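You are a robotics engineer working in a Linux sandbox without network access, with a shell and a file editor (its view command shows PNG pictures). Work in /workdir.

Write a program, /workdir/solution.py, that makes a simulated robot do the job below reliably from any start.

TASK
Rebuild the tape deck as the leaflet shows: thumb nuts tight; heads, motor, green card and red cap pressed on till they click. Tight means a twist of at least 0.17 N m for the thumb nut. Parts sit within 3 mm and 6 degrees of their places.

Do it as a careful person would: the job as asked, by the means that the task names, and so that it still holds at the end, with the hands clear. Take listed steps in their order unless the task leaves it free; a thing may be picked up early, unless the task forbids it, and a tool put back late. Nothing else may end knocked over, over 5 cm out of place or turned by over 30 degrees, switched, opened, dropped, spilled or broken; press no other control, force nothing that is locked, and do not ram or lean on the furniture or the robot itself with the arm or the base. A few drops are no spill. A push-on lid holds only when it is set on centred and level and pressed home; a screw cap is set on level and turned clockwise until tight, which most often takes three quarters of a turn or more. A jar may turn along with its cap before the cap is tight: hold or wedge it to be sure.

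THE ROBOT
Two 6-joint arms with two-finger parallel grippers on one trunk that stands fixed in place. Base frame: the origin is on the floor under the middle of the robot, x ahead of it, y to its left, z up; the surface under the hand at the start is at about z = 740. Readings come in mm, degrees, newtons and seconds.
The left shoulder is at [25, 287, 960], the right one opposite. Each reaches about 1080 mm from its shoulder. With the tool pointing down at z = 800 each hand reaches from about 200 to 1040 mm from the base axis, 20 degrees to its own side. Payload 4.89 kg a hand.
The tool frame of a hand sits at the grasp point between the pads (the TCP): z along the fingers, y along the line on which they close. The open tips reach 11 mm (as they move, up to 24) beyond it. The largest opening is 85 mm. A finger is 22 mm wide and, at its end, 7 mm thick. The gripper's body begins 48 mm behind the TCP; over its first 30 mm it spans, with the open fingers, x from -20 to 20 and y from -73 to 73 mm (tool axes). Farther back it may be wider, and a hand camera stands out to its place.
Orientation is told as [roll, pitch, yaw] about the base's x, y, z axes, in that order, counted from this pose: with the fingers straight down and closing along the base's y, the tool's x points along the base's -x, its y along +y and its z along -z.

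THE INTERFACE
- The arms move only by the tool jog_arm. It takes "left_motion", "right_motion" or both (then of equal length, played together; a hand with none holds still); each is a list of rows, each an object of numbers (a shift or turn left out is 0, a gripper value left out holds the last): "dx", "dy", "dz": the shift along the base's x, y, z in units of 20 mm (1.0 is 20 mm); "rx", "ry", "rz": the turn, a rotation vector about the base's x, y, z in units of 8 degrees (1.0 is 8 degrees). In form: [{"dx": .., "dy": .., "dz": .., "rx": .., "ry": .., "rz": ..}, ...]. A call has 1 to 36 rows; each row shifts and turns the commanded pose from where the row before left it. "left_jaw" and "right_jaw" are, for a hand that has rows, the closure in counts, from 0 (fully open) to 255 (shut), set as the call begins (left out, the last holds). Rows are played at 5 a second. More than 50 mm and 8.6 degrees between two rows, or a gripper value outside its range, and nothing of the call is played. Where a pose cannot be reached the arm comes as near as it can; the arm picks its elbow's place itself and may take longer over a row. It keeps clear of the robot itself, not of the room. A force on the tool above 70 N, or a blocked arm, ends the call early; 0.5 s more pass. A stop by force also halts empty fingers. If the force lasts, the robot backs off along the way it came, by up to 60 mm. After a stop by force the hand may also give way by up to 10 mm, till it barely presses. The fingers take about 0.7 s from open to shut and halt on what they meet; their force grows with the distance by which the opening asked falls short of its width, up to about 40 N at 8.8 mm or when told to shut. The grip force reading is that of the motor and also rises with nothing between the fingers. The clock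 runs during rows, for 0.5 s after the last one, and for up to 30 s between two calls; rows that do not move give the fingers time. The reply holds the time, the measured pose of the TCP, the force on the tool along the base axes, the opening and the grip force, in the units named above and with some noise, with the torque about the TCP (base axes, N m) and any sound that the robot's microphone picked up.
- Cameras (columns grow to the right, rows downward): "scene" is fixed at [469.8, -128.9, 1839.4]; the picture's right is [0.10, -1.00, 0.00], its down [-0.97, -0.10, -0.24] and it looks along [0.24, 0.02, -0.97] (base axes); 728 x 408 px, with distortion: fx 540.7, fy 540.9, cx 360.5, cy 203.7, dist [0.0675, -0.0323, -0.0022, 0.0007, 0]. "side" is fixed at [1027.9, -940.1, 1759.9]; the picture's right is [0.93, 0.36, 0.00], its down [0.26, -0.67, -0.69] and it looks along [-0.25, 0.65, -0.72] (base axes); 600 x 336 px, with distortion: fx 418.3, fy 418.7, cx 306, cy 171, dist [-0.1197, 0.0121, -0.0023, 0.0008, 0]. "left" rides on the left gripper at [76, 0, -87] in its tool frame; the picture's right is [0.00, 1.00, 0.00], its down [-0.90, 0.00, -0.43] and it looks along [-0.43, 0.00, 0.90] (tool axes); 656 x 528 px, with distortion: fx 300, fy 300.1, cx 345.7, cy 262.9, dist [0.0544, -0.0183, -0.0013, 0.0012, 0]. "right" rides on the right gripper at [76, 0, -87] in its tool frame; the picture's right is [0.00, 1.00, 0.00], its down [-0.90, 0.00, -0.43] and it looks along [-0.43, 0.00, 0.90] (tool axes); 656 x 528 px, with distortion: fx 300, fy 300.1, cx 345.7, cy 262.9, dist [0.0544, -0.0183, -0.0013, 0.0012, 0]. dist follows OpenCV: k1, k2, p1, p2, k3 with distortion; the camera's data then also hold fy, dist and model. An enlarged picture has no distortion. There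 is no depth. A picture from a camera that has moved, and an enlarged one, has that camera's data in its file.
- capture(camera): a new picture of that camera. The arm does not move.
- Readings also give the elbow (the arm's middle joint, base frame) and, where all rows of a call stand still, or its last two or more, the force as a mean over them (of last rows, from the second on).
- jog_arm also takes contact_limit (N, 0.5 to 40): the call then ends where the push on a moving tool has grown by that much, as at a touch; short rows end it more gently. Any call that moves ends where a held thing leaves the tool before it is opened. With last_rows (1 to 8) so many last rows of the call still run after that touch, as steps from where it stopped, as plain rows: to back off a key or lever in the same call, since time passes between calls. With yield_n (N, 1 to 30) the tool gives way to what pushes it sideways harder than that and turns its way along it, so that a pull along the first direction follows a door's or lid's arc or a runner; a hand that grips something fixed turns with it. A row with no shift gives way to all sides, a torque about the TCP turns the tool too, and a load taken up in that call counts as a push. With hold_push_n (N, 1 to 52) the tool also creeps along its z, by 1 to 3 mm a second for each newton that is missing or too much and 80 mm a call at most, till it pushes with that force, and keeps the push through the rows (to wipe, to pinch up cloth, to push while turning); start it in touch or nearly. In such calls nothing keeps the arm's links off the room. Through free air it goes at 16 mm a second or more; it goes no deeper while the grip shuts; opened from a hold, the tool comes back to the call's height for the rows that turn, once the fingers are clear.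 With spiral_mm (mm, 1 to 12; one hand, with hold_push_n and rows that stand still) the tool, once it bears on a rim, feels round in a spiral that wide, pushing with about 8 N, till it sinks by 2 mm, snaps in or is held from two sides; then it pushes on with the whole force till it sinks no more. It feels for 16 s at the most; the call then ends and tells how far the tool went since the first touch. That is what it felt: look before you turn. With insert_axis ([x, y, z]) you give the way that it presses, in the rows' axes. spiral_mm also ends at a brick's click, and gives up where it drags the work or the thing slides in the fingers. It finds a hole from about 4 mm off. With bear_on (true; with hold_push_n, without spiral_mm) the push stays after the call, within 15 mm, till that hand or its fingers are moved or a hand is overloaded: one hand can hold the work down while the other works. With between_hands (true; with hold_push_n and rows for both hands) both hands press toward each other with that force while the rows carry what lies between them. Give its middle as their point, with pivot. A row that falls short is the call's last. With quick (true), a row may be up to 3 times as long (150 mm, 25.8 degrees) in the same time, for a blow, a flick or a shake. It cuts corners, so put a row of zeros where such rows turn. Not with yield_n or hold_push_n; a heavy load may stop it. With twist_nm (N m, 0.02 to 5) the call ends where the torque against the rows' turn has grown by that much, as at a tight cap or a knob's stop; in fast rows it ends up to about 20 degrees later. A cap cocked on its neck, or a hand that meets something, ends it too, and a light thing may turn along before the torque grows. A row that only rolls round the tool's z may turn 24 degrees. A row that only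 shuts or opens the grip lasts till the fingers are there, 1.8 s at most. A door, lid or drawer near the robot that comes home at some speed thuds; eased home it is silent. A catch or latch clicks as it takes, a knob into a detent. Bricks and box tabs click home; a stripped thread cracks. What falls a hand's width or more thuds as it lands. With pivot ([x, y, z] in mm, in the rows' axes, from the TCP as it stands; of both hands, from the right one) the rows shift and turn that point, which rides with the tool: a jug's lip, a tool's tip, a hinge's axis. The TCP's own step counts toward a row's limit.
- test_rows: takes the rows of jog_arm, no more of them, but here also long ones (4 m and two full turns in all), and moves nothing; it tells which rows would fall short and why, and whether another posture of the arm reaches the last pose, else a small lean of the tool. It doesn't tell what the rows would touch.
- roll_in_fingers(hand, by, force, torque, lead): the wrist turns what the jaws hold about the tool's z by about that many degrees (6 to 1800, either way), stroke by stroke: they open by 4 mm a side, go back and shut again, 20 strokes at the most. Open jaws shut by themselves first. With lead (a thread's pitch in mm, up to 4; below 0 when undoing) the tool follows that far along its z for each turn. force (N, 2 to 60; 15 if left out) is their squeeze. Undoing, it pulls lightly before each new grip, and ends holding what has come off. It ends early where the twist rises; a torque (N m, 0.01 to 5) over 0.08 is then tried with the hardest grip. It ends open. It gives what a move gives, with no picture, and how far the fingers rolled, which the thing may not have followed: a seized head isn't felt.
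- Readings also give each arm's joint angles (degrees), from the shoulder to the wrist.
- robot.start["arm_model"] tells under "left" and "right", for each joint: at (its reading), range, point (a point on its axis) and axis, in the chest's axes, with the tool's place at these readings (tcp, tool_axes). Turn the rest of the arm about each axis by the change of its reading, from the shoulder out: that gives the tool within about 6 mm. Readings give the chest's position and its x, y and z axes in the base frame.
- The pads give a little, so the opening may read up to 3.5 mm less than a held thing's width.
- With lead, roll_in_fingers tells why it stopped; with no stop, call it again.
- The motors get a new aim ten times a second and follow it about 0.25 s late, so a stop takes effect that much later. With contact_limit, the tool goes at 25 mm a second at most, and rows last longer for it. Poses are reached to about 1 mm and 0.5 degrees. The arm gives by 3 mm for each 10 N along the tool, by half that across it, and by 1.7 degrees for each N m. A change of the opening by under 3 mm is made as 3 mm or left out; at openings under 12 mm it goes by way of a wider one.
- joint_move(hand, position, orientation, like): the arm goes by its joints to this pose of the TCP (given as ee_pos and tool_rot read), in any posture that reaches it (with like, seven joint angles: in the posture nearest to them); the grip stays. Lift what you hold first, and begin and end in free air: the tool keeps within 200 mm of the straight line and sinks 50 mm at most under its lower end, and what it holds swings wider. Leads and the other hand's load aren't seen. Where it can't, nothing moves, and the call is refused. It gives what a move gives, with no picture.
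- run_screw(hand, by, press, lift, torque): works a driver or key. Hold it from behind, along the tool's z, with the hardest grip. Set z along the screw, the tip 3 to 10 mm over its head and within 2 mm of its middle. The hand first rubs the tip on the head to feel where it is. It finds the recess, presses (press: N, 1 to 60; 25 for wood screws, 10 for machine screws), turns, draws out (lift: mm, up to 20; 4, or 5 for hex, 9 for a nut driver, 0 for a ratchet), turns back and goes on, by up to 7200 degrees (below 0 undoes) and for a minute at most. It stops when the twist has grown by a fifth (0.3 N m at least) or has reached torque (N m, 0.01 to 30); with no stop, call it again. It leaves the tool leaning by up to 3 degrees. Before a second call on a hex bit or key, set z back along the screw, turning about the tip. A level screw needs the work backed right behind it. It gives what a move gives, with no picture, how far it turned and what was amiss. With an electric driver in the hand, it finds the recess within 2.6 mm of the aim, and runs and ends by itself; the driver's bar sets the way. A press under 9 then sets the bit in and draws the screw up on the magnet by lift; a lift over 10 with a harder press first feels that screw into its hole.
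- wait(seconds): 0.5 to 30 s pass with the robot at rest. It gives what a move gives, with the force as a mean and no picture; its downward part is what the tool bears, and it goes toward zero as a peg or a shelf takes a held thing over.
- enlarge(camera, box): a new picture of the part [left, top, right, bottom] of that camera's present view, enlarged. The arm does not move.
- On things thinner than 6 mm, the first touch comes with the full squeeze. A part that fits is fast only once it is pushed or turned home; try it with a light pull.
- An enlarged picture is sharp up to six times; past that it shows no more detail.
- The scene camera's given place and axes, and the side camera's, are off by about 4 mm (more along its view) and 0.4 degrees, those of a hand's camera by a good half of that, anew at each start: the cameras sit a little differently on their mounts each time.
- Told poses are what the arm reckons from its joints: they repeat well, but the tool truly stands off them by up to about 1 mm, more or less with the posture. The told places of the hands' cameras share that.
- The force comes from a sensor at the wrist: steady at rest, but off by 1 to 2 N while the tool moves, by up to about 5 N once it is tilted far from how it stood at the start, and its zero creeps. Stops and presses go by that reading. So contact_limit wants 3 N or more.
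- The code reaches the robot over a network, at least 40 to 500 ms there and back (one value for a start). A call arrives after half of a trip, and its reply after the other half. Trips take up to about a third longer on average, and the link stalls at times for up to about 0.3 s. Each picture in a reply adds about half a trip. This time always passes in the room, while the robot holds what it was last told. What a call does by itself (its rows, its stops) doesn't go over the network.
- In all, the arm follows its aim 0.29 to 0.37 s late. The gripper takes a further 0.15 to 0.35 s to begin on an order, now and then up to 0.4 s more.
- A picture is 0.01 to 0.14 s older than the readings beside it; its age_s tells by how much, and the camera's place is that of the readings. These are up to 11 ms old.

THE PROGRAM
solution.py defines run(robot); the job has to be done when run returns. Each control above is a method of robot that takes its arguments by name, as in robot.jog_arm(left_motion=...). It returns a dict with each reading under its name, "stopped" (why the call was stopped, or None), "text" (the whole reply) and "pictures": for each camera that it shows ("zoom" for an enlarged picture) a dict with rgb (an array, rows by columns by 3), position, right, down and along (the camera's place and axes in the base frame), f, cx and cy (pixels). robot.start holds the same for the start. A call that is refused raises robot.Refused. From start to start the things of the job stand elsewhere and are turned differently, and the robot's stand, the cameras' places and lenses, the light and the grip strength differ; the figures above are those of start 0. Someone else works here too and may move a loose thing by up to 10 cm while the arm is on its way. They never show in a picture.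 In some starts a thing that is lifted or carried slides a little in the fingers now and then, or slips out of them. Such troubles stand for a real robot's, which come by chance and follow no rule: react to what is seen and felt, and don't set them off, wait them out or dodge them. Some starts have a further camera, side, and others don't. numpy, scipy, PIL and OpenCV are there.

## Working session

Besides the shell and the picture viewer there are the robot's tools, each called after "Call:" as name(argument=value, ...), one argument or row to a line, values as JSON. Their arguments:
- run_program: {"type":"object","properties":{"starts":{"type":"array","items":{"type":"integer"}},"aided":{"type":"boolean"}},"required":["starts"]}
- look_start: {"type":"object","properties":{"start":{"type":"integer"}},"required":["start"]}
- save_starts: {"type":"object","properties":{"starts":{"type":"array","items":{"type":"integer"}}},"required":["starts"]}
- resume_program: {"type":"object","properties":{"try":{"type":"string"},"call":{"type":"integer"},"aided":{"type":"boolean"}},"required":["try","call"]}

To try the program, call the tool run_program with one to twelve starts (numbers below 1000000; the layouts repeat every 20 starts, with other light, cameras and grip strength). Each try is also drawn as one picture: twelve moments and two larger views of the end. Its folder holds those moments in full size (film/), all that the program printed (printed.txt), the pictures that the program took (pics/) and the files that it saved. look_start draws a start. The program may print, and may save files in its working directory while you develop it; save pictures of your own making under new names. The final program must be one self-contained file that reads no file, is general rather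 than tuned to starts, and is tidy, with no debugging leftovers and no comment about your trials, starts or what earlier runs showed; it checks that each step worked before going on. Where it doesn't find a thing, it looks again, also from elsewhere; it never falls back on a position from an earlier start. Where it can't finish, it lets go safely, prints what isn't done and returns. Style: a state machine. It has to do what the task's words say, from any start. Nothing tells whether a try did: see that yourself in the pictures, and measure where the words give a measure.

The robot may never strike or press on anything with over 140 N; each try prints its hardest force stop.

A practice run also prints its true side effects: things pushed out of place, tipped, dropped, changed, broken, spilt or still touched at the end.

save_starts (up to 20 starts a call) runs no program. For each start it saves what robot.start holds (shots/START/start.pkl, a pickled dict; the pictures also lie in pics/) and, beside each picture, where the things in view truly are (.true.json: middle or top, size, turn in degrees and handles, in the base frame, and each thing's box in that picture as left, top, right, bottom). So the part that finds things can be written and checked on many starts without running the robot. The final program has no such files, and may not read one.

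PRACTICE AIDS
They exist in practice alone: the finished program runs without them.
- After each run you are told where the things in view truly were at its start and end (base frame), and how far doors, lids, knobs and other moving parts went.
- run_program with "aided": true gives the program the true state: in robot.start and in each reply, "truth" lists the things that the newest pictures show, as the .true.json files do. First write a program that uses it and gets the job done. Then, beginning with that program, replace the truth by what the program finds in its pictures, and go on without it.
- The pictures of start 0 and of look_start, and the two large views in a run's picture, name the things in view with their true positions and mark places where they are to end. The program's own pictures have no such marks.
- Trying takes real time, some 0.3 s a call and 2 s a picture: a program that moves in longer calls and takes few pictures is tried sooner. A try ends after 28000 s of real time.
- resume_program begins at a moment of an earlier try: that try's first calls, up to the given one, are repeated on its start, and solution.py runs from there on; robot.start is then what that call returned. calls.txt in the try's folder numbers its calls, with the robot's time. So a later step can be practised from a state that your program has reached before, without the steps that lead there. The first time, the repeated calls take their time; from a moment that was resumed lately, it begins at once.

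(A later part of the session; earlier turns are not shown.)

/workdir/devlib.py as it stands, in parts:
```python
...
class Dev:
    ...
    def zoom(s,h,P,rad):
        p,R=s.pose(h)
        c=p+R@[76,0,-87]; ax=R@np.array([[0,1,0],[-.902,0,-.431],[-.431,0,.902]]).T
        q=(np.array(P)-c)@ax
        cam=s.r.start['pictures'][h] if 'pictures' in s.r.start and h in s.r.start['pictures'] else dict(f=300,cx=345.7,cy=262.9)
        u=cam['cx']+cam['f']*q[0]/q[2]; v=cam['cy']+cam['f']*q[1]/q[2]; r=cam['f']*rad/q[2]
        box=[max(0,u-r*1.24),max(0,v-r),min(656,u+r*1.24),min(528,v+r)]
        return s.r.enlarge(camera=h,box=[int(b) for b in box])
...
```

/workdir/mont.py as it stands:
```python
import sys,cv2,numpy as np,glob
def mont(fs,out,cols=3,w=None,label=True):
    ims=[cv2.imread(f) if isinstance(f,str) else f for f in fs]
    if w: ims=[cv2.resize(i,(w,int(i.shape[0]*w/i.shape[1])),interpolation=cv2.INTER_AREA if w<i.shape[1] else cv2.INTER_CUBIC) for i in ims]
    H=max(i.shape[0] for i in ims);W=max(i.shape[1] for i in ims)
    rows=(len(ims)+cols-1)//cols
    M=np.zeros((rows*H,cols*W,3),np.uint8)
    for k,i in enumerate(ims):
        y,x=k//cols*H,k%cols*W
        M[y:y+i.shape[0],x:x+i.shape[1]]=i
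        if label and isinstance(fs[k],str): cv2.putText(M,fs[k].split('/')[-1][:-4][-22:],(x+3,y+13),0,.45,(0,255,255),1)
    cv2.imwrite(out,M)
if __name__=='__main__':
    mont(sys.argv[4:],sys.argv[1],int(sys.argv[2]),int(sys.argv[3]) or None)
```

View /workdir/tmp/a.png

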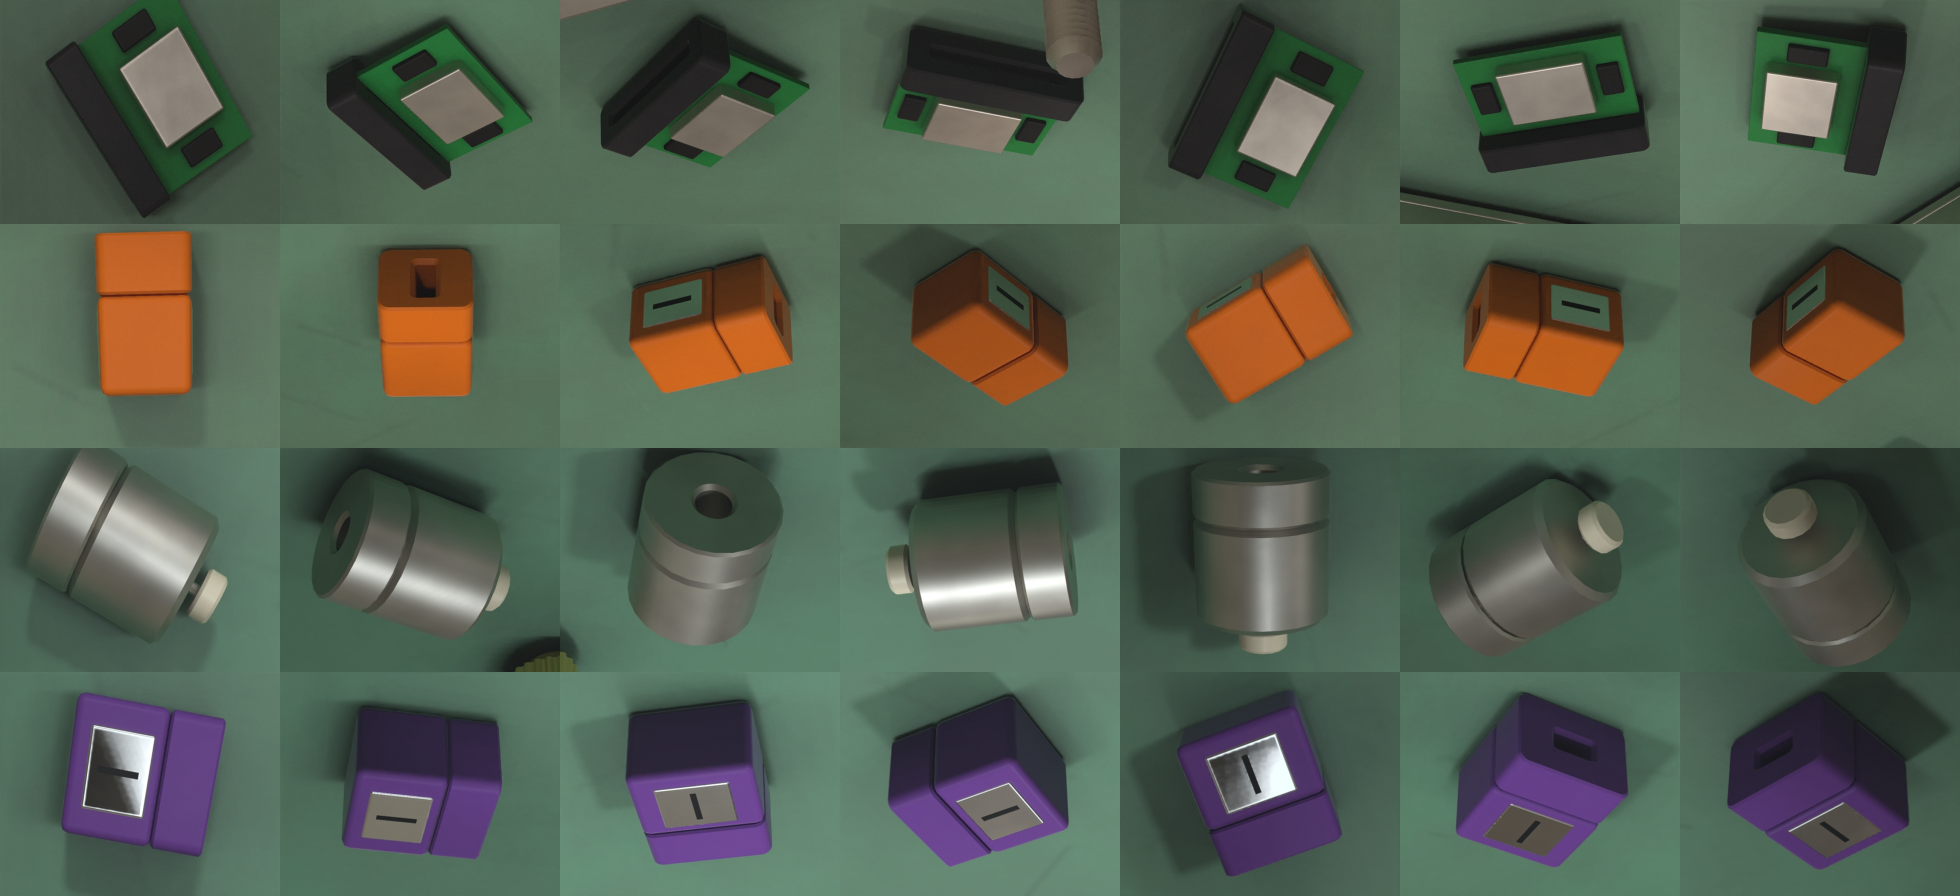

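View /workdir/tmp/b.png

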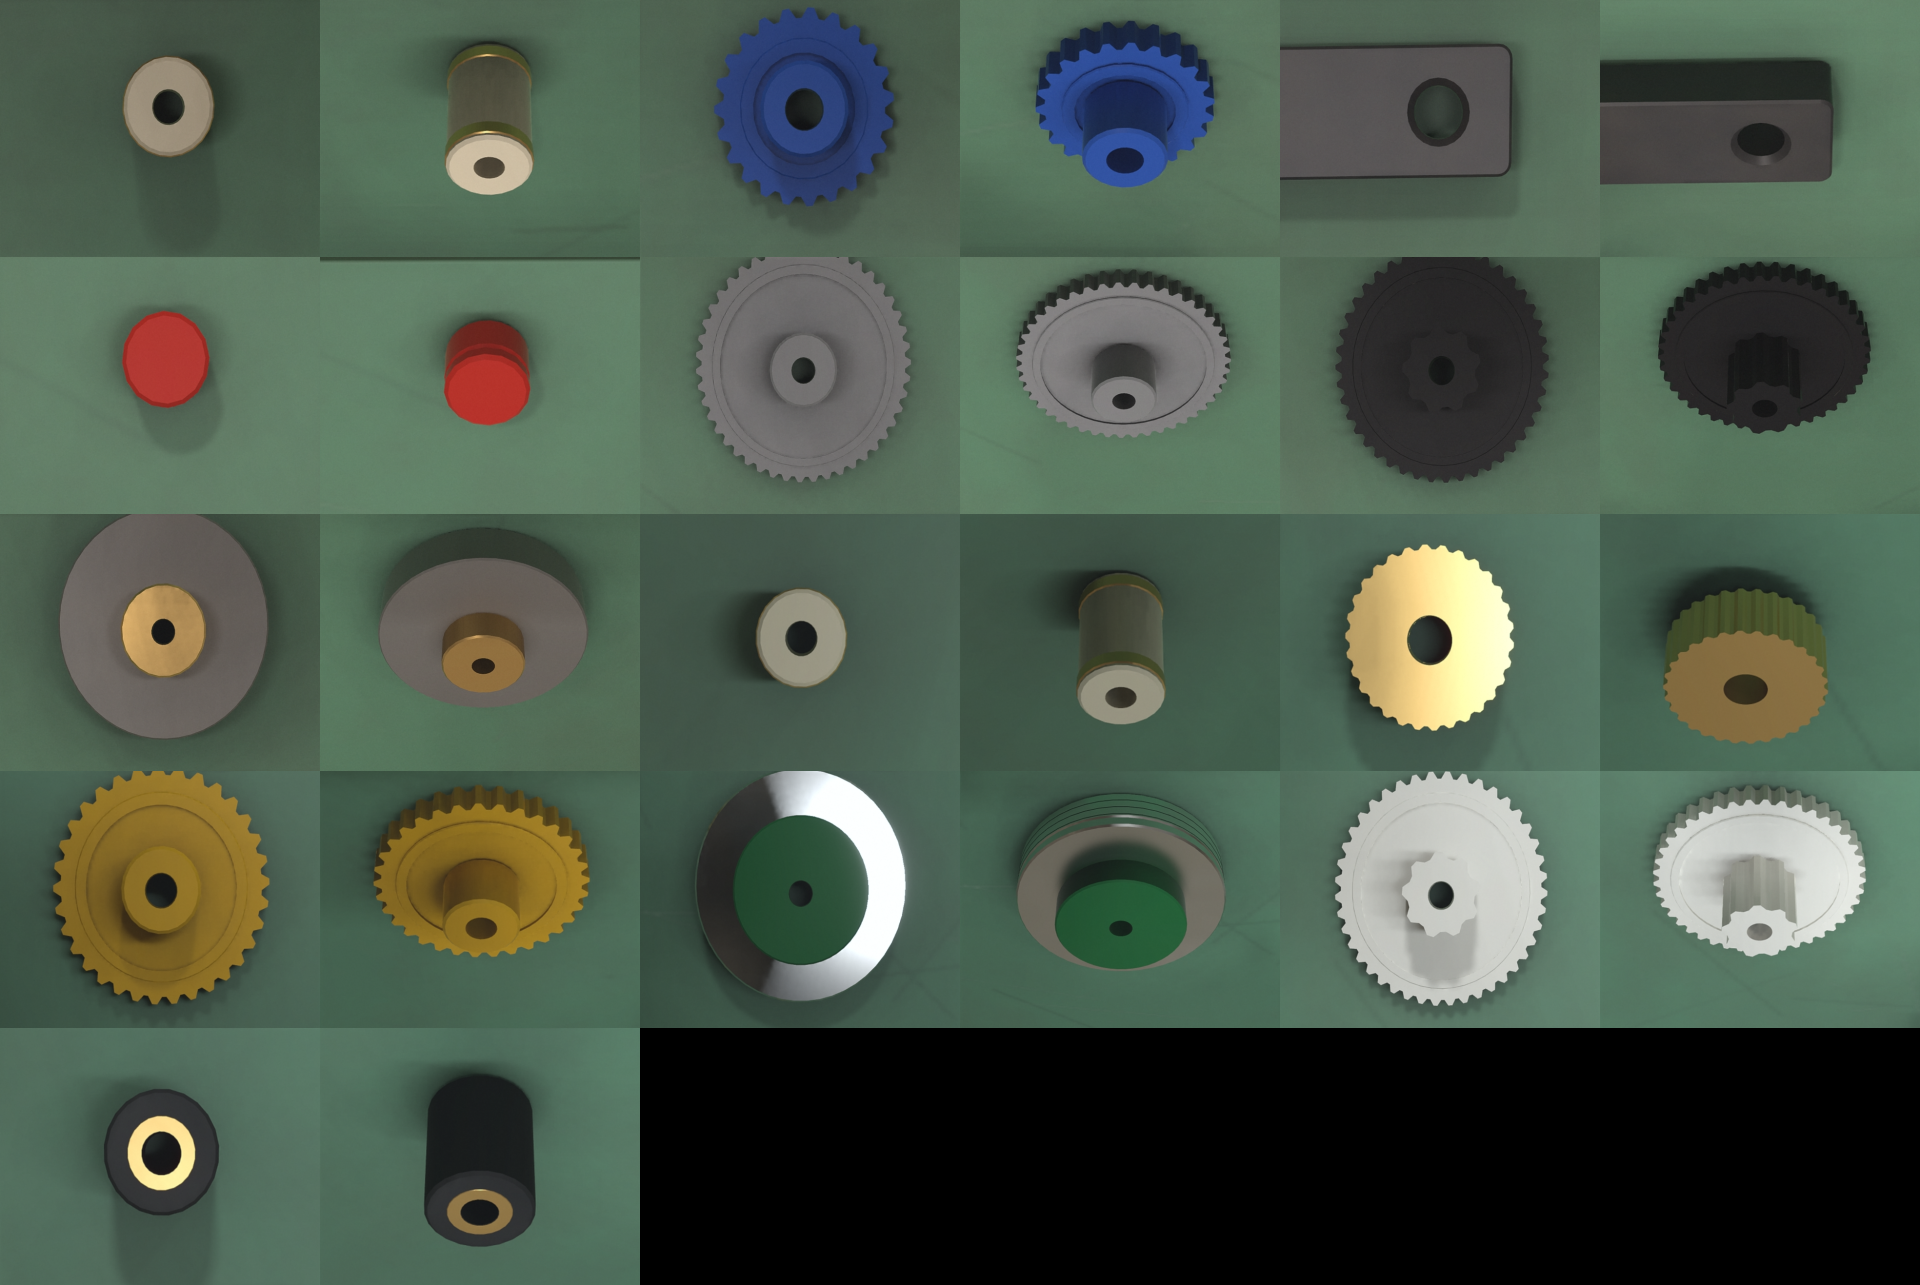

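```bash
cd /workdir; cat > geo.py <<'E'
"""dev: bundle adjustment of model dimensions"""
import numpy as np, cv2, json, glob, pickle
from scipy.spatial.transform import Rotation as Rot
from scipy.optimize import least_squares
def load(f):
    p=json.load(open(f[:-4]+'.json')); p={k:(np.array(v) if isinstance(v,list) else v) for k,v in p.items()}
    p['rgb']=cv2.imread(f)[...,::-1].copy(); return p
def cam(p,c):
    A=np.array([p['right'],p['down'],p['along']]).T
    A=Rot.from_matrix(A).as_matrix()
    return np.array(p['position'])+A@c[:3], A@Rot.from_rotvec(np.radians(c[3:6])).as_matrix()
def proj(p,C,A,P):
    q=(P-C)@A; return q[:,:2]/q[:,2:]*p['f']+[p['cx'],p['cy']]
def edges(M,eye):
    P=[];T=[]
    def line(a,b,n=10):
        a=np.array(a,float);b=np.array(b,float);s=np.linspace(.1,.9,n)[:,None];P.append(a+s*(b-a));T.append(np.tile((b-a)/(np.linalg.norm(b-a)+1e-9),(n,1)))
    def circ(x,y,r,z,n=36):
        a=np.arange(n)*2*np.pi/n;P.append(np.c_[x+r*np.cos(a),y+r*np.sin(a),z+0*a]);T.append(np.c_[-np.sin(a),np.cos(a),0*a])
    for m in M:
        if m[0]=='c':
            _,x,y,r,z0,z1=m[:6];fl=m[6] if len(m)>6 else 'bts';n=m[7] if len(m)>7 else 36
            if 'b' in fl:circ(x,y,r,z0,n)
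            if 't' in fl:circ(x,y,r,z1,n)
            if 's' in fl:
              d=eye[:2]-[x,y];a=np.arctan2(d[1],d[0]);b=np.arccos(min(1,r/np.hypot(*d)))
              for s in(a+b,a-b): line((x+r*np.cos(s),y+r*np.sin(s),z0),(x+r*np.cos(s),y+r*np.sin(s),z1),6)
        elif m[0]=='o': circ(*m[1:])
        elif m[0] in 'br':
            _,x0,x1,y0,y1,z0,z1=m[:7];n=m[7] if len(m)>7 else 10
            xs=(x0,x1) if x0!=x1 else (x0,);ys=(y0,y1) if y0!=y1 else (y0,);zs=(z0,z1) if z0!=z1 else (z0,)
            if len(xs)>1:[line((x0,y,z),(x1,y,z),n) for y in ys for z in zs]
            if len(ys)>1:[line((x,y0,z),(x,y1,z),n) for x in xs for z in zs]
            if len(zs)>1:[line((x,y,z0),(x,y,z1),n) for x in xs for y in ys]
    return np.vstack(P),np.vstack(T)
def hidden(M,P,eye,e=.12):
    D=eye-P;H=np.zeros(len(P),bool)
    with np.errstate(all='ignore'):
      for m in M:
        if m[0]=='c':
            _,x,y,r,z0,z1=m[:6];o=P[:,:2]-[x,y];a=(D[:,:2]**2).sum(1);b=(o*D[:,:2]).sum(1);c=(o*o).sum(1)-(r-e)**2
            s=np.sqrt(b*b-a*c);t0,t1=(-b-s)/a,(-b+s)/a
            u0,u1=(z0+e-P[:,2])/D[:,2],(z1-e-P[:,2])/D[:,2]
            H|=(np.maximum(np.maximum(t0,np.minimum(u0,u1)),0)<np.minimum(t1,np.maximum(u0,u1)))&(z1-z0>2*e)
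        elif m[0]=='b':
            lo=np.array(m[1:7:2])+e;hi=np.array(m[2:7:2])-e
            u0,u1=(lo-P)/D,(hi-P)/D
            H|=np.maximum(np.minimum(u0,u1).max(1),0)<np.maximum(u0,u1).min(1)
    return H
def prep(p):
    if 'img' not in p: p['img']=cv2.GaussianBlur(np.sqrt(p['rgb'].astype('f')+4),(0,0),.8)
    return p['img']
def search(p,uv,n,w):
    img=prep(p);s=np.arange(-w-1,w+2.);t=np.c_[-n[:,1],n[:,0]];acc=0
    for k in(-1.5,0,1.5):
        q=(uv[:,None]+k*t[:,None]+s[None,:,None]*n[:,None]).astype('f')
        acc=acc+cv2.remap(img,q[...,0],q[...,1],cv2.INTER_LINEAR,borderMode=cv2.BORDER_REPLICATE)/3
    g=np.linalg.norm(acc[:,2:]-acc[:,:-2],axis=2)
    pk=(g[:,1:-1]>=g[:,2:])&(g[:,1:-1]>g[:,:-2]);ss=s[2:-2]
    sc=np.sqrt(g[:,1:-1])*pk*np.exp(-.5*(ss/(.6*w))**2);i=sc.argmax(1);r=np.arange(len(i))
    a,b,c=g[r,i],g[r,i+1],g[r,i+2]
    return ss[i]+np.clip(.5*(a-c)/np.minimum(a-2*b+c,-1e-6),-.5,.5),b*pk[r,i]
def bundle(par,free,scene,pics,ws=(3,2,1.2,.8,.5,.4),prior={},quiet=False):
    """scene(par,i)->(M,R,t,calib); ws in mm"""
    par=dict(par);x0=np.array([par[k] for k in free],float);xi=x0.copy();sig=np.array([prior.get(k,20.) for k in free])
    for wmm in ws:
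        cor=[]
        for i,p in enumerate(pics):
            M,R,t,c=scene(par,i);C,A=cam(p,c);eye=(C-t)@R
            P,T=edges(M,eye);uv=proj(p,C,A,P@R.T+t);d=proj(p,C,A,(P+.1*T)@R.T+t)-uv;d/=np.linalg.norm(d,axis=1)[:,None]+1e-9
            h,wd=p['rgb'].shape[:2]
            ok=~hidden(M,P,eye)&(uv[:,0]>4)&(uv[:,0]<wd-5)&(uv[:,1]>4)&(uv[:,1]<h-5)
            idx=np.flatnonzero(ok);n=np.c_[-d[idx,1],d[idx,0]];sc=p['f']/np.linalg.norm(C-t)
            off,g=search(p,uv[idx],n,max(3,int(wmm*sc)));k=g>.3
            cor.append((idx[k],(uv[idx]+off[:,None]*n)[k],n[k],np.minimum(1,g[k]/1.)/sc))
        def res(x):
            q=dict(par);q.update(zip(free,x));out=[]
            for i,p in enumerate(pics):
                M,R,t,c=scene(q,i);C,A=cam(p,c);P,_=edges(M,(C-t)@R);idx,tg,n,w=cor[i]
                out.append(((proj(p,C,A,P[idx]@R.T+t)-tg)*n).sum(1)*w)
            return np.concatenate(out)
        for it in range(2):
            r=res(x0);J=np.array([(res(x0+1e-3*e)-r)/1e-3 for e in np.eye(len(x0))]).T
            dx=np.zeros(len(x0))
            for _ in range(8):
                rr=r+J@dx;W=1/(1+(rr/(wmm*.25))**2)
                dx=-np.linalg.solve(J.T@(J*W[:,None])+np.diag((.3/sig)**2),J.T@(W*r)+(.3/sig)**2*(x0-xi))
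            x0=x0+dx
            if wmm>.6: break
        par.update(zip(free,x0))
        if not quiet: print(wmm,len(r),'med',np.median(abs(r)).round(3))
    return par
def draw(par,scene,pics,i):
    p=pics[i];M,R,t,c=scene(par,i);C,A=cam(p,c);eye=(C-t)@R;P,T=edges(M,eye);uv=proj(p,C,A,P@R.T+t)[~hidden(M,P,eye)]
    im=p['rgb'][...,::-1].copy()
    for u in uv:
        if abs(u).max()<5000: cv2.circle(im,tuple((u*16).astype(int)),16,(255,0,255),-1,cv2.LINE_AA,4)
    return im
def rz(a): return Rot.from_euler('z',a,degrees=True).as_matrix()
E
cat > fitch.py <<'E'
from geo import *
from mont import mont
import sys
pics=[load(f) for f in sorted(glob.glob('runs/004_start19/pics/*zoom.png'))]
pins=dict(gl=(-85,20,5.5,4,2,24),gr=(24,21,5.5,4,2,24),pi=(66,23,6,4,2.5,30),ca=(66,11,5,2,2,24),sg=(104,-15,6,2,2.5,20),cg=(99,-55,6,2,2.5,20),rw=(-67,-53,6,2,2.5,24),id=(-22,-54,6,2,2.5,20),rb=(24,-54,6,2,2.5,24))
par=dict(x=627,y=98,a=-90,H=16,**{f'c{i}':0 for i in range(6)},px=120,py=84,pr=6,ph=42,sr=3,sh=61,dx=-30,dy=39,dr=21,dh=4,dsr=3,dsh=50,mx=110,my=25,mr=13,mh=1,mpr=3,mph=7,
 ax=34,ay=57,aw=12,ad=9,ex=-118,ey=-3,ew=8,ed=9,kx=-100,ky=52,kw=22,kd=7,tw=3.5,td=1.5,th=7,kbw=15,kbd=1,kbh=6,LX=135,LY=95)
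for k,v in pins.items(): par.update(zip([k+s for s in('x','y','r','h','p','t')],v))
def model(q):
    M=[('b',-q['LX'],q['LX'],-q['LY'],q['LY'],-3,0,60)]
    for k in pins:
        x,y=q[k+'x'],q[k+'y'];M+=[('c',x,y,q[k+'r'],0,q[k+'h']),('c',x,y,q[k+'p'],q[k+'h'],q[k+'t']-1,'bts',12)]
    for s in(-1,1): M+=[('c',s*q['px'],q['py'],q['pr'],0,q['ph']),('c',s*q['px'],q['py'],q['sr'],q['ph'],q['sh']-1,'bts',16)]
    M+=[('c',q['dx'],q['dy'],q['dr'],0,q['dh']),('c',q['dx'],q['dy'],q['dsr'],q['dh'],q['dsh']-1,'bts',16),('c',q['mx'],q['my'],q['mr'],0,q['mh']),('c',q['mx'],q['my'],q['mpr'],q['mh'],q['mph'])]
    for k in 'aek':
        x,y=q[k+'x'],q[k+'y'];M+=[('b',x-q[k+'w'],x+q[k+'w'],y-q[k+'d'],y+q[k+'d'],0,q['mh'])]
        w,d,h=(q['tw'],q['td'],q['th']) if k!='k' else (q['kbw'],q['kbd'],q['kbh'])
        M+=[('b',x-w,x+w,y-d,y+d,q['mh'],h,5)]
    return M
def scene(q,i):
    return model(q),rz(q['a']),np.array([q['x'],q['y'],740+q['H']]),np.array([q[f'c{i}'] for i in range(6)])
if __name__=='__main__':
    base=['x','y','a','H']+[f'c{i}' for i in range(6)]
    par=bundle(par,base,scene,pics,(8,6,4,3,2))
    print({k:round(par[k],2) for k in base})
    par=bundle(par,[k for k in par if k[-1] in 'xy' or k in base],scene,pics,(3,2,1.5))
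    pickle.dump(par,open('tmp/ch0.pkl','wb'))
    mont([draw(par,scene,pics,i) for i in(0,8,10,12)],'tmp/a.png',2)
    print({k:round(float(v),2) for k,v in par.items()})
E
time python3 fitch.py
```

```text
8 19867 med 1.814
6 19895 med 0.798
4 19644 med 0.546
3 19123 med 0.486
2 17913 med 0.405
{'x': np.float64(624.11), 'y': np.float64(98.05), 'a': np.float64(-90.06), 'H': np.float64(23.8), 'c0': np.float64(-0.67), 'c1': np.float64(2.12), 'c2': np.float64(-1.39), 'c3': np.float64(0.03), 'c4': np.float64(-0.13), 'c5': np.float64(0.14)}
3 19024 med 0.455
2 19347 med 0.343
1.5 19247 med 0.279
{'x': 626.3, 'y': 98.28, 'a': -89.75, 'H': 23.68, 'c0': -0.38, 'c1': 2.17, 'c2': -1.56, 'c3': 0.03, 'c4': -0.19, 'c5': 0.15, 'px': 119.67, 'py': 82.56, 'pr': 6.0, 'ph': 42.0, 'sr': 3.0, 'sh': 61.0, 'dx': -30.14, 'dy': 36.41, 'dr': 21.0, 'dh': 4.0, 'dsr': 3.0, 'dsh': 50.0, 'mx': 110.53, 'my': 22.23, 'mr': 13.0, 'mh': 1.0, 'mpr': 3.0, 'mph': 7.0, 'ax': 34.08, 'ay': 54.36, 'aw': 12.0, 'ad': 9.0, 'ex': -116.25, 'ey': -4.07, 'ew': 8.0, 'ed': 9.0, 'kx': -98.59, 'ky': 50.63, 'kw': 22.0, 'kd': 7.0, 'tw': 3.5, 'td': 1.5, 'th': 7.0, 'kbw': 15.0, 'kbd': 1.0, 'kbh': 6.0, 'LX': 135.0, 'LY': 95.0, 'glx': -84.51, 'gly': 18.37, 'glr': 5.5, 'glh': 4.0, 'glp': 2.0, 'glt': 24.0, 'grx': 24.16, 'gry': 18.31, 'grr': 5.5, 'grh': 4.0, 'grp': 2.0, 'grt': 24.0, 'pix': 66.43, 'piy': 20.22, 'pir': 6.0, 'pih': 4.0, 'pip': 2.5, 'pit': 30.0, 'cax': 66.39, 'cay': 8.49, 'car': 5.0, 'cah': 2.0, 'cap': 2.0, 'cat': 24.0, 'sgx': 104.63, 'sgy': -17.44, 'sgr': 6.0, 'sgh': 2.0, 'sgp': 2.5, 'sgt': 20.0, 'cgx': 98.64, 'cgy': -58.17, 'cgr': 6.0, 'cgh': 2.0, 'cgp': 2.5, 'cgt': 20.0, 'rwx': -66.26, 'rwy': -56.23, 'rwr': 6.0, 'rwh': 2.0, 'rwp': 2.5, 'rwt': 24.0, 'idx': -20.96, 'idy': -56.32, 'idr': 6.0, 'idh': 2.0, 'idp': 2.5, 'idt':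 20.0, 'rbx': 23.85, 'rby': -56.37, 'rbr': 6.0, 'rbh': 2.0, 'rbp': 2.5, 'rbt': 24.0}
real	0m15.302s
user	0m15.509s
sys	0m0.215s
```

View /workdir/tmp/a.png

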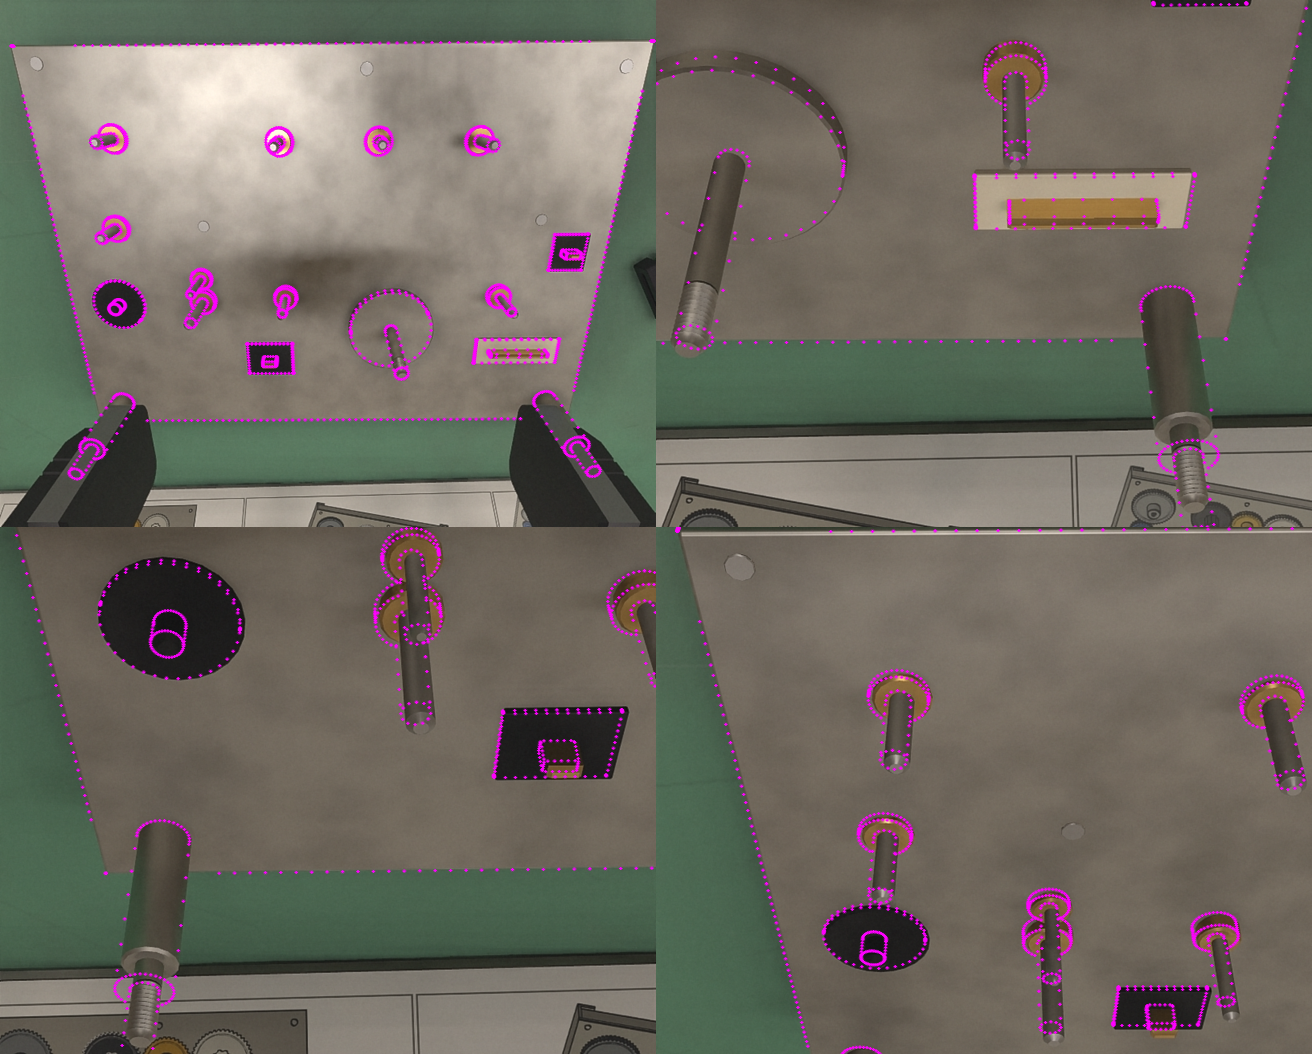

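```bash
cd /workdir; cat > fitch2.py <<'E'
from fitch import *
par=pickle.load(open('tmp/ch0.pkl','rb'))
par.update(ph=36,sh=54,dsh=51,th=8,glr=5,grr=5,pir=5.5,sgr=5.5,cgr=5.5,rwr=5.5,idr=5.5,rbr=5.5,ay=54,ax=34.5,tw=3,ey=-4,sgt=21,cgt=22,glt=25,grt=25,pit=32)
prior={}
for i in range(len(pics)):
    for j in range(3): par[f'n{i}_{j}']=0;prior[f'n{i}_{j}']=.04
def scene(q,i):
    return model(q),rz(q['a']),np.array([q['x']+q[f'n{i}_0'],q['y']+q[f'n{i}_1'],740+q['H']+q[f'n{i}_2']]),np.array([q[f'c{i}'] for i in range(6)])
free=[k for k in par if k not in('LX','LY')]
for k in free: prior.setdefault(k,2)
par=bundle(par,free,scene,pics,(2,1.5,1.2,1,.8,.6,.6),prior)
pickle.dump(par,open('tmp/ch1.pkl','wb'))
mont([draw(par,scene,pics,i) for i in(8,10,12,14)],'tmp/a.png',2)
print({k:round(float(v),2) for k,v in par.items()})
E
time python3 fitch2.py
```

```text
2 19496 med 0.327
1.5 19477 med 0.174
1.2 19377 med 0.158
1 19240 med 0.15
0.8 19161 med 0.146
0.6 19057 med 0.142
0.6 18920 med 0.137
{'x': 626.43, 'y': 98.3, 'a': -89.7, 'H': 23.01, 'c0': -0.33, 'c1': 2.71, 'c2': -0.97, 'c3': 0.14, 'c4': -0.2, 'c5': 0.12, 'px': 119.56, 'py': 82.51, 'pr': 5.78, 'ph': 35.63, 'sr': 2.76, 'sh': 54.58, 'dx': -29.98, 'dy': 36.11, 'dr': 21.24, 'dh': 6.19, 'dsr': 2.92, 'dsh': 53.26, 'mx': 110.38, 'my': 21.92, 'mr': 13.38, 'mh': 2.32, 'mpr': 2.85, 'mph': 8.73, 'ax': 34.14, 'ay': 54.14, 'aw': 12.43, 'ad': 9.28, 'ex': -116.39, 'ey': -4.0, 'ew': 8.26, 'ed': 9.32, 'kx': -98.28, 'ky': 50.21, 'kw': 21.43, 'kd': 7.39, 'tw': 3.45, 'td': 1.37, 'th': 9.46, 'kbw': 15.12, 'kbd': 1.13, 'kbh': 7.79, 'LX': 135.0, 'LY': 95.0, 'glx': -84.38, 'gly': 18.24, 'glr': 5.24, 'glh': 5.6, 'glp': 2.0, 'glt': 24.72, 'grx': 24.03, 'gry': 18.05, 'grr': 5.01, 'grh': 5.99, 'grp': 1.99, 'grt': 28.05, 'pix': 66.16, 'piy': 20.05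, 'pir': 5.35, 'pih': 4.91, 'pip': 2.47, 'pit': 33.94, 'cax': 66.28, 'cay': 8.4, 'car': 5.13, 'cah': 3.28, 'cap': 1.78, 'cat': 25.26, 'sgx': 104.34, 'sgy': -17.5, 'sgr': 5.22, 'sgh': 3.03, 'sgp': 2.45, 'sgt': 21.16, 'cgx': 98.3, 'cgy': -58.2, 'cgr': 5.3, 'cgh': 3.29, 'cgp': 2.46, 'cgt': 22.04, 'rwx': -66.11, 'rwy': -56.17, 'rwr': 5.35, 'rwh': 3.15, 'rwp': 2.47, 'rwt': 25.98, 'idx': -21.17, 'idy': -55.9, 'idr': 5.53, 'idh': 3.09, 'idp': 2.37, 'idt': 20.71, 'rbx': 24.09, 'rby': -56.21, 'rbr': 5.21, 'rbh': 3.12, 'rbp': 2.43, 'rbt': 26.16, 'n0_0': -0.0, 'n0_1': -0.07, 'n0_2': -0.02, 'n1_0': -0.04, 'n1_1': -0.07, 'n1_2': -0.03, 'n2_0': 0.12, 'n2_1': -0.17, 'n2_2': -0.02, 'n3_0': -0.06, 'n3_1': 0.02, 'n3_2': 0.1, 'n4_0': 0.05, 'n4_1': -0.05, 'n4_2': -0.04, 'n5_0': 0.01, 'n5_1': -0.06, 'n5_2': -0.04, 'n6_0': -0.04, 'n6_1': 0.0, 'n6_2': 0.01, 'n7_0': -0.02, 'n7_1': -0.03, 'n7_2': -0.08, 'n8_0': -0.03, 'n8_1': -0.12, 'n8_2': -0.03, 'n9_0': -0.02, 'n9_1': -0.04, 'n9_2': -0.01, 'n10_0': -0.01, 'n10_1': 0.21, 'n10_2': 0.02, 'n11_0': -0.07, 'n11_1': 0.12, 'n11_2': 0.03, 'n12_0': 0.0, 'n12_1': 0.31, 'n12_2': 0.03, 'n13_0': 0.11, 'n13_1': 0.08, 'n13_2': 0.04, 'n14_0': 0.03, 'n14_1': -0.07, 'n14_2': 0.06, 'n15_0': 0.08, 'n15_1': -0.06, 'n15_2': -0.01, 'n16_0': -0.01, 'n16_1': -0.04, 'n16_2': 0.02, 'n17_0': -0.1, 'n17_1': 0.04, 'n17_2': 0.0}
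real	1m37.172s
user	1m38.930s
sys	0m0.204s
```

View /workdir/tmp/a.png

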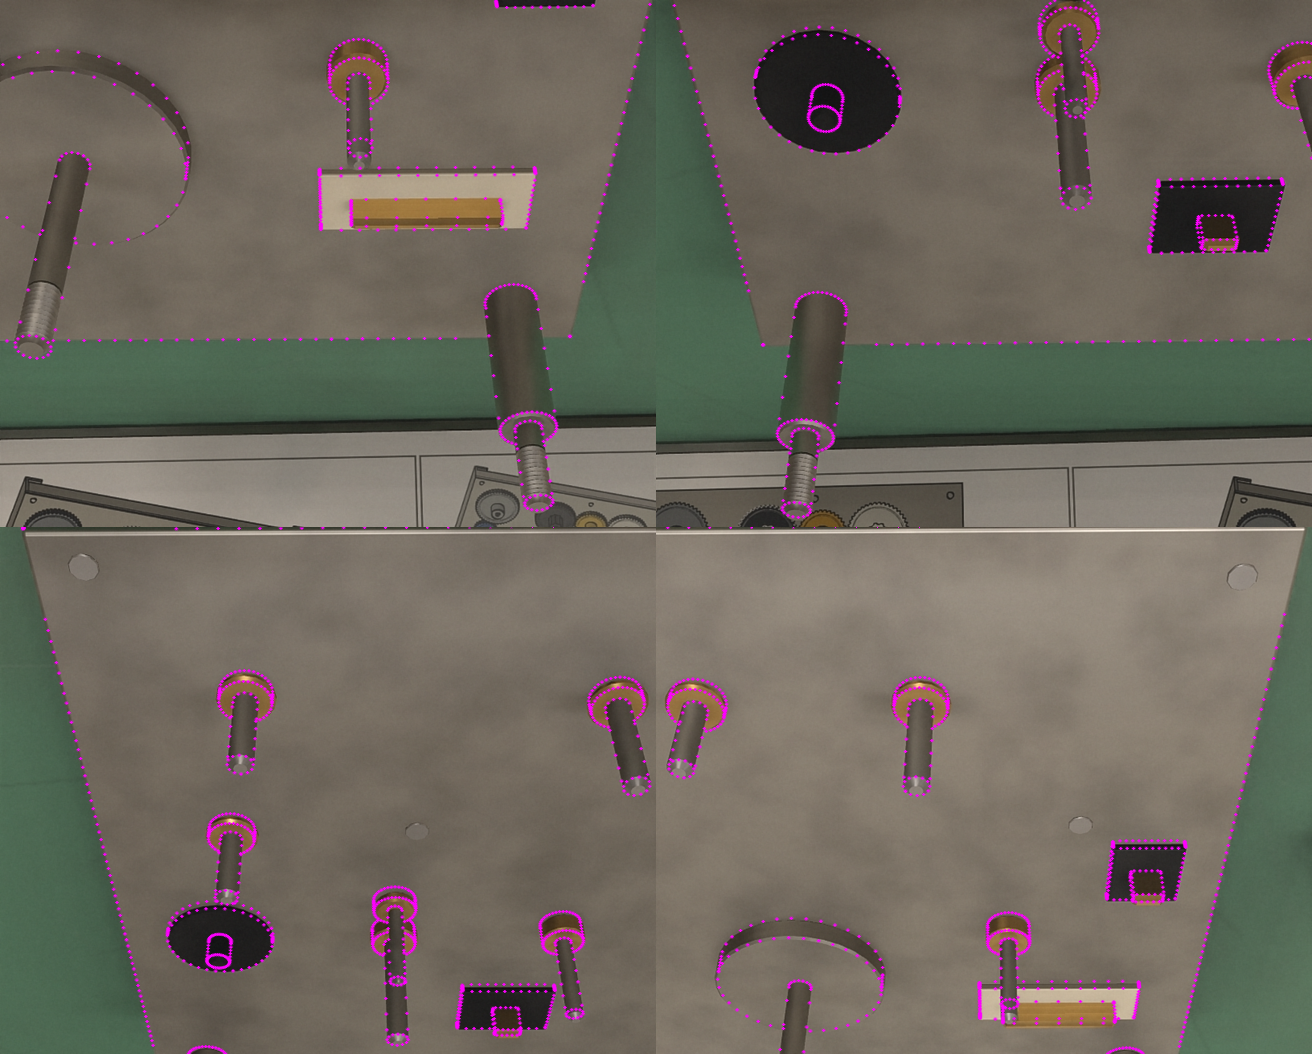

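```bash
cd /workdir; python3 - <<'E'
import re
s=open('geo.py').read()
s=s.replace("            idx=np.flatnonzero(ok)","            xn=(uv-[p['cx'],p['cy']])/p['f'];ok&=~((xn[:,1]>.12)&(abs(xn[:,0])>.31))&(xn[:,1]<.6)\n            idx=np.flatnonzero(ok)")
open('geo.py','w').write(s)
E
cat > fitch3.py <<'E'
from fitch import *
import fitch
par=pickle.load(open('tmp/ch1.pkl','rb'))
fixed=dict(dx=-30,dy=36,mx=110,my=22,ax=34,ay=54,ex=-116,ey=-4,kx=-98,ky=50,glx=-84,gly=18,grx=24,gry=18,pix=66,piy=20,cax=66,cgx=98,cgy=-58,rwx=-66,rwy=-56,idx=-21,idy=-56,rbx=24,rby=-56)
par.update(fixed);par.update(H=24,ph=35,sh=53.5,dh=5,dsh=52.5,mh=1.2,mph=8,th=8.3,kbh=6.8,glh=5,grh=5,pih=4,cah=2,sgh=2,cgh=2,rwh=2,idh=2,rbh=2,glt=27,grt=27,pit=33,pz=0,pb=-10,c2=-2)
def model(q):
    M=fitch.model(q);M[0]=('b',-q['LX'],q['LX'],-q['LY'],q['LY'],q['pb'],q['pz'],60);return M
prior={}
for i in range(len(pics)):
    for j in range(3): prior[f'n{i}_{j}']=.05
def scene(q,i):
    return model(q),rz(q['a']),np.array([q['x']+q[f'n{i}_0'],q['y']+q[f'n{i}_1'],740+q['H']+q[f'n{i}_2']]),np.array([q[f'c{i}'] for i in range(6)])
free=[k for k in par if k not in fixed]
for k in free: prior.setdefault(k,2)
par=bundle(par,['x','y','a','H']+[f'c{i}' for i in range(6)],scene,pics,(2,1.5,1),prior)
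par=bundle(par,free,scene,pics,(1,.8,.6,.6),prior)
pickle.dump(par,open('tmp/ch2.pkl','wb'))
mont([draw(par,scene,pics,i) for i in(9,11,13,15)],'tmp/a.png',2)
print({k:round(float(v),2) for k,v in par.items() if k[0]!='n' and k not in fixed})
E
time python3 fitch3.py
```

```text
2 19190 med 0.331
1.5 19100 med 0.274
1 18841 med 0.251
1 18828 med 0.246
0.8 18909 med 0.122
0.6 18922 med 0.102
0.6 18942 med 0.095
{'x': 626.36, 'y': 98.25, 'a': -89.7, 'H': 24.06, 'c0': -0.16, 'c1': 2.08, 'c2': -0.03, 'c3': 0.05, 'c4': -0.23, 'c5': 0.09, 'px': 119.06, 'py': 82.06, 'pr': 5.96, 'ph': 34.76, 'sr': 2.91, 'sh': 53.41, 'dr': 21.16, 'dh': 5.15, 'dsr': 2.91, 'dsh': 51.85, 'mr': 13.33, 'mh': 1.1, 'mpr': 2.87, 'mph': 7.47, 'aw': 12.43, 'ad': 9.39, 'ew': 8.42, 'ed': 9.43, 'kw': 21.37, 'kd': 7.43, 'tw': 3.46, 'td': 1.38, 'th': 8.2, 'kbw': 15.04, 'kbd': 1.07, 'kbh': 6.81, 'LX': 134.3, 'LY': 94.38, 'glr': 5.43, 'glh': 4.76, 'glp': 2.0, 'glt': 27.33, 'grr': 5.42, 'grh': 5.16, 'grp': 2.01, 'grt': 27.33, 'pir': 5.28, 'pih': 3.5, 'pip': 2.48, 'pit': 32.38, 'cay': 8.5, 'car': 5.06, 'cah': 1.97, 'cap': 1.78, 'cat': 23.71, 'sgx': 104.02, 'sgy': -17.33, 'sgr': 5.18, 'sgh': 1.55, 'sgp': 2.45, 'sgt': 19.49, 'cgr': 5.23, 'cgh': 1.76, 'cgp': 2.45, 'cgt': 20.53, 'rwr': 5.26, 'rwh': 1.65, 'rwp': 2.45, 'rwt': 24.5, 'idr': 6.08, 'idh': 1.16, 'idp': 2.42, 'idt': 19.44, 'rbr': 5.18, 'rbh': 1.63, 'rbp': 2.43, 'rbt': 24.57, 'pz': -0.7, 'pb': -8.07}
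real	0m56.747s
user	0m57.745s
sys	0m0.191s
```

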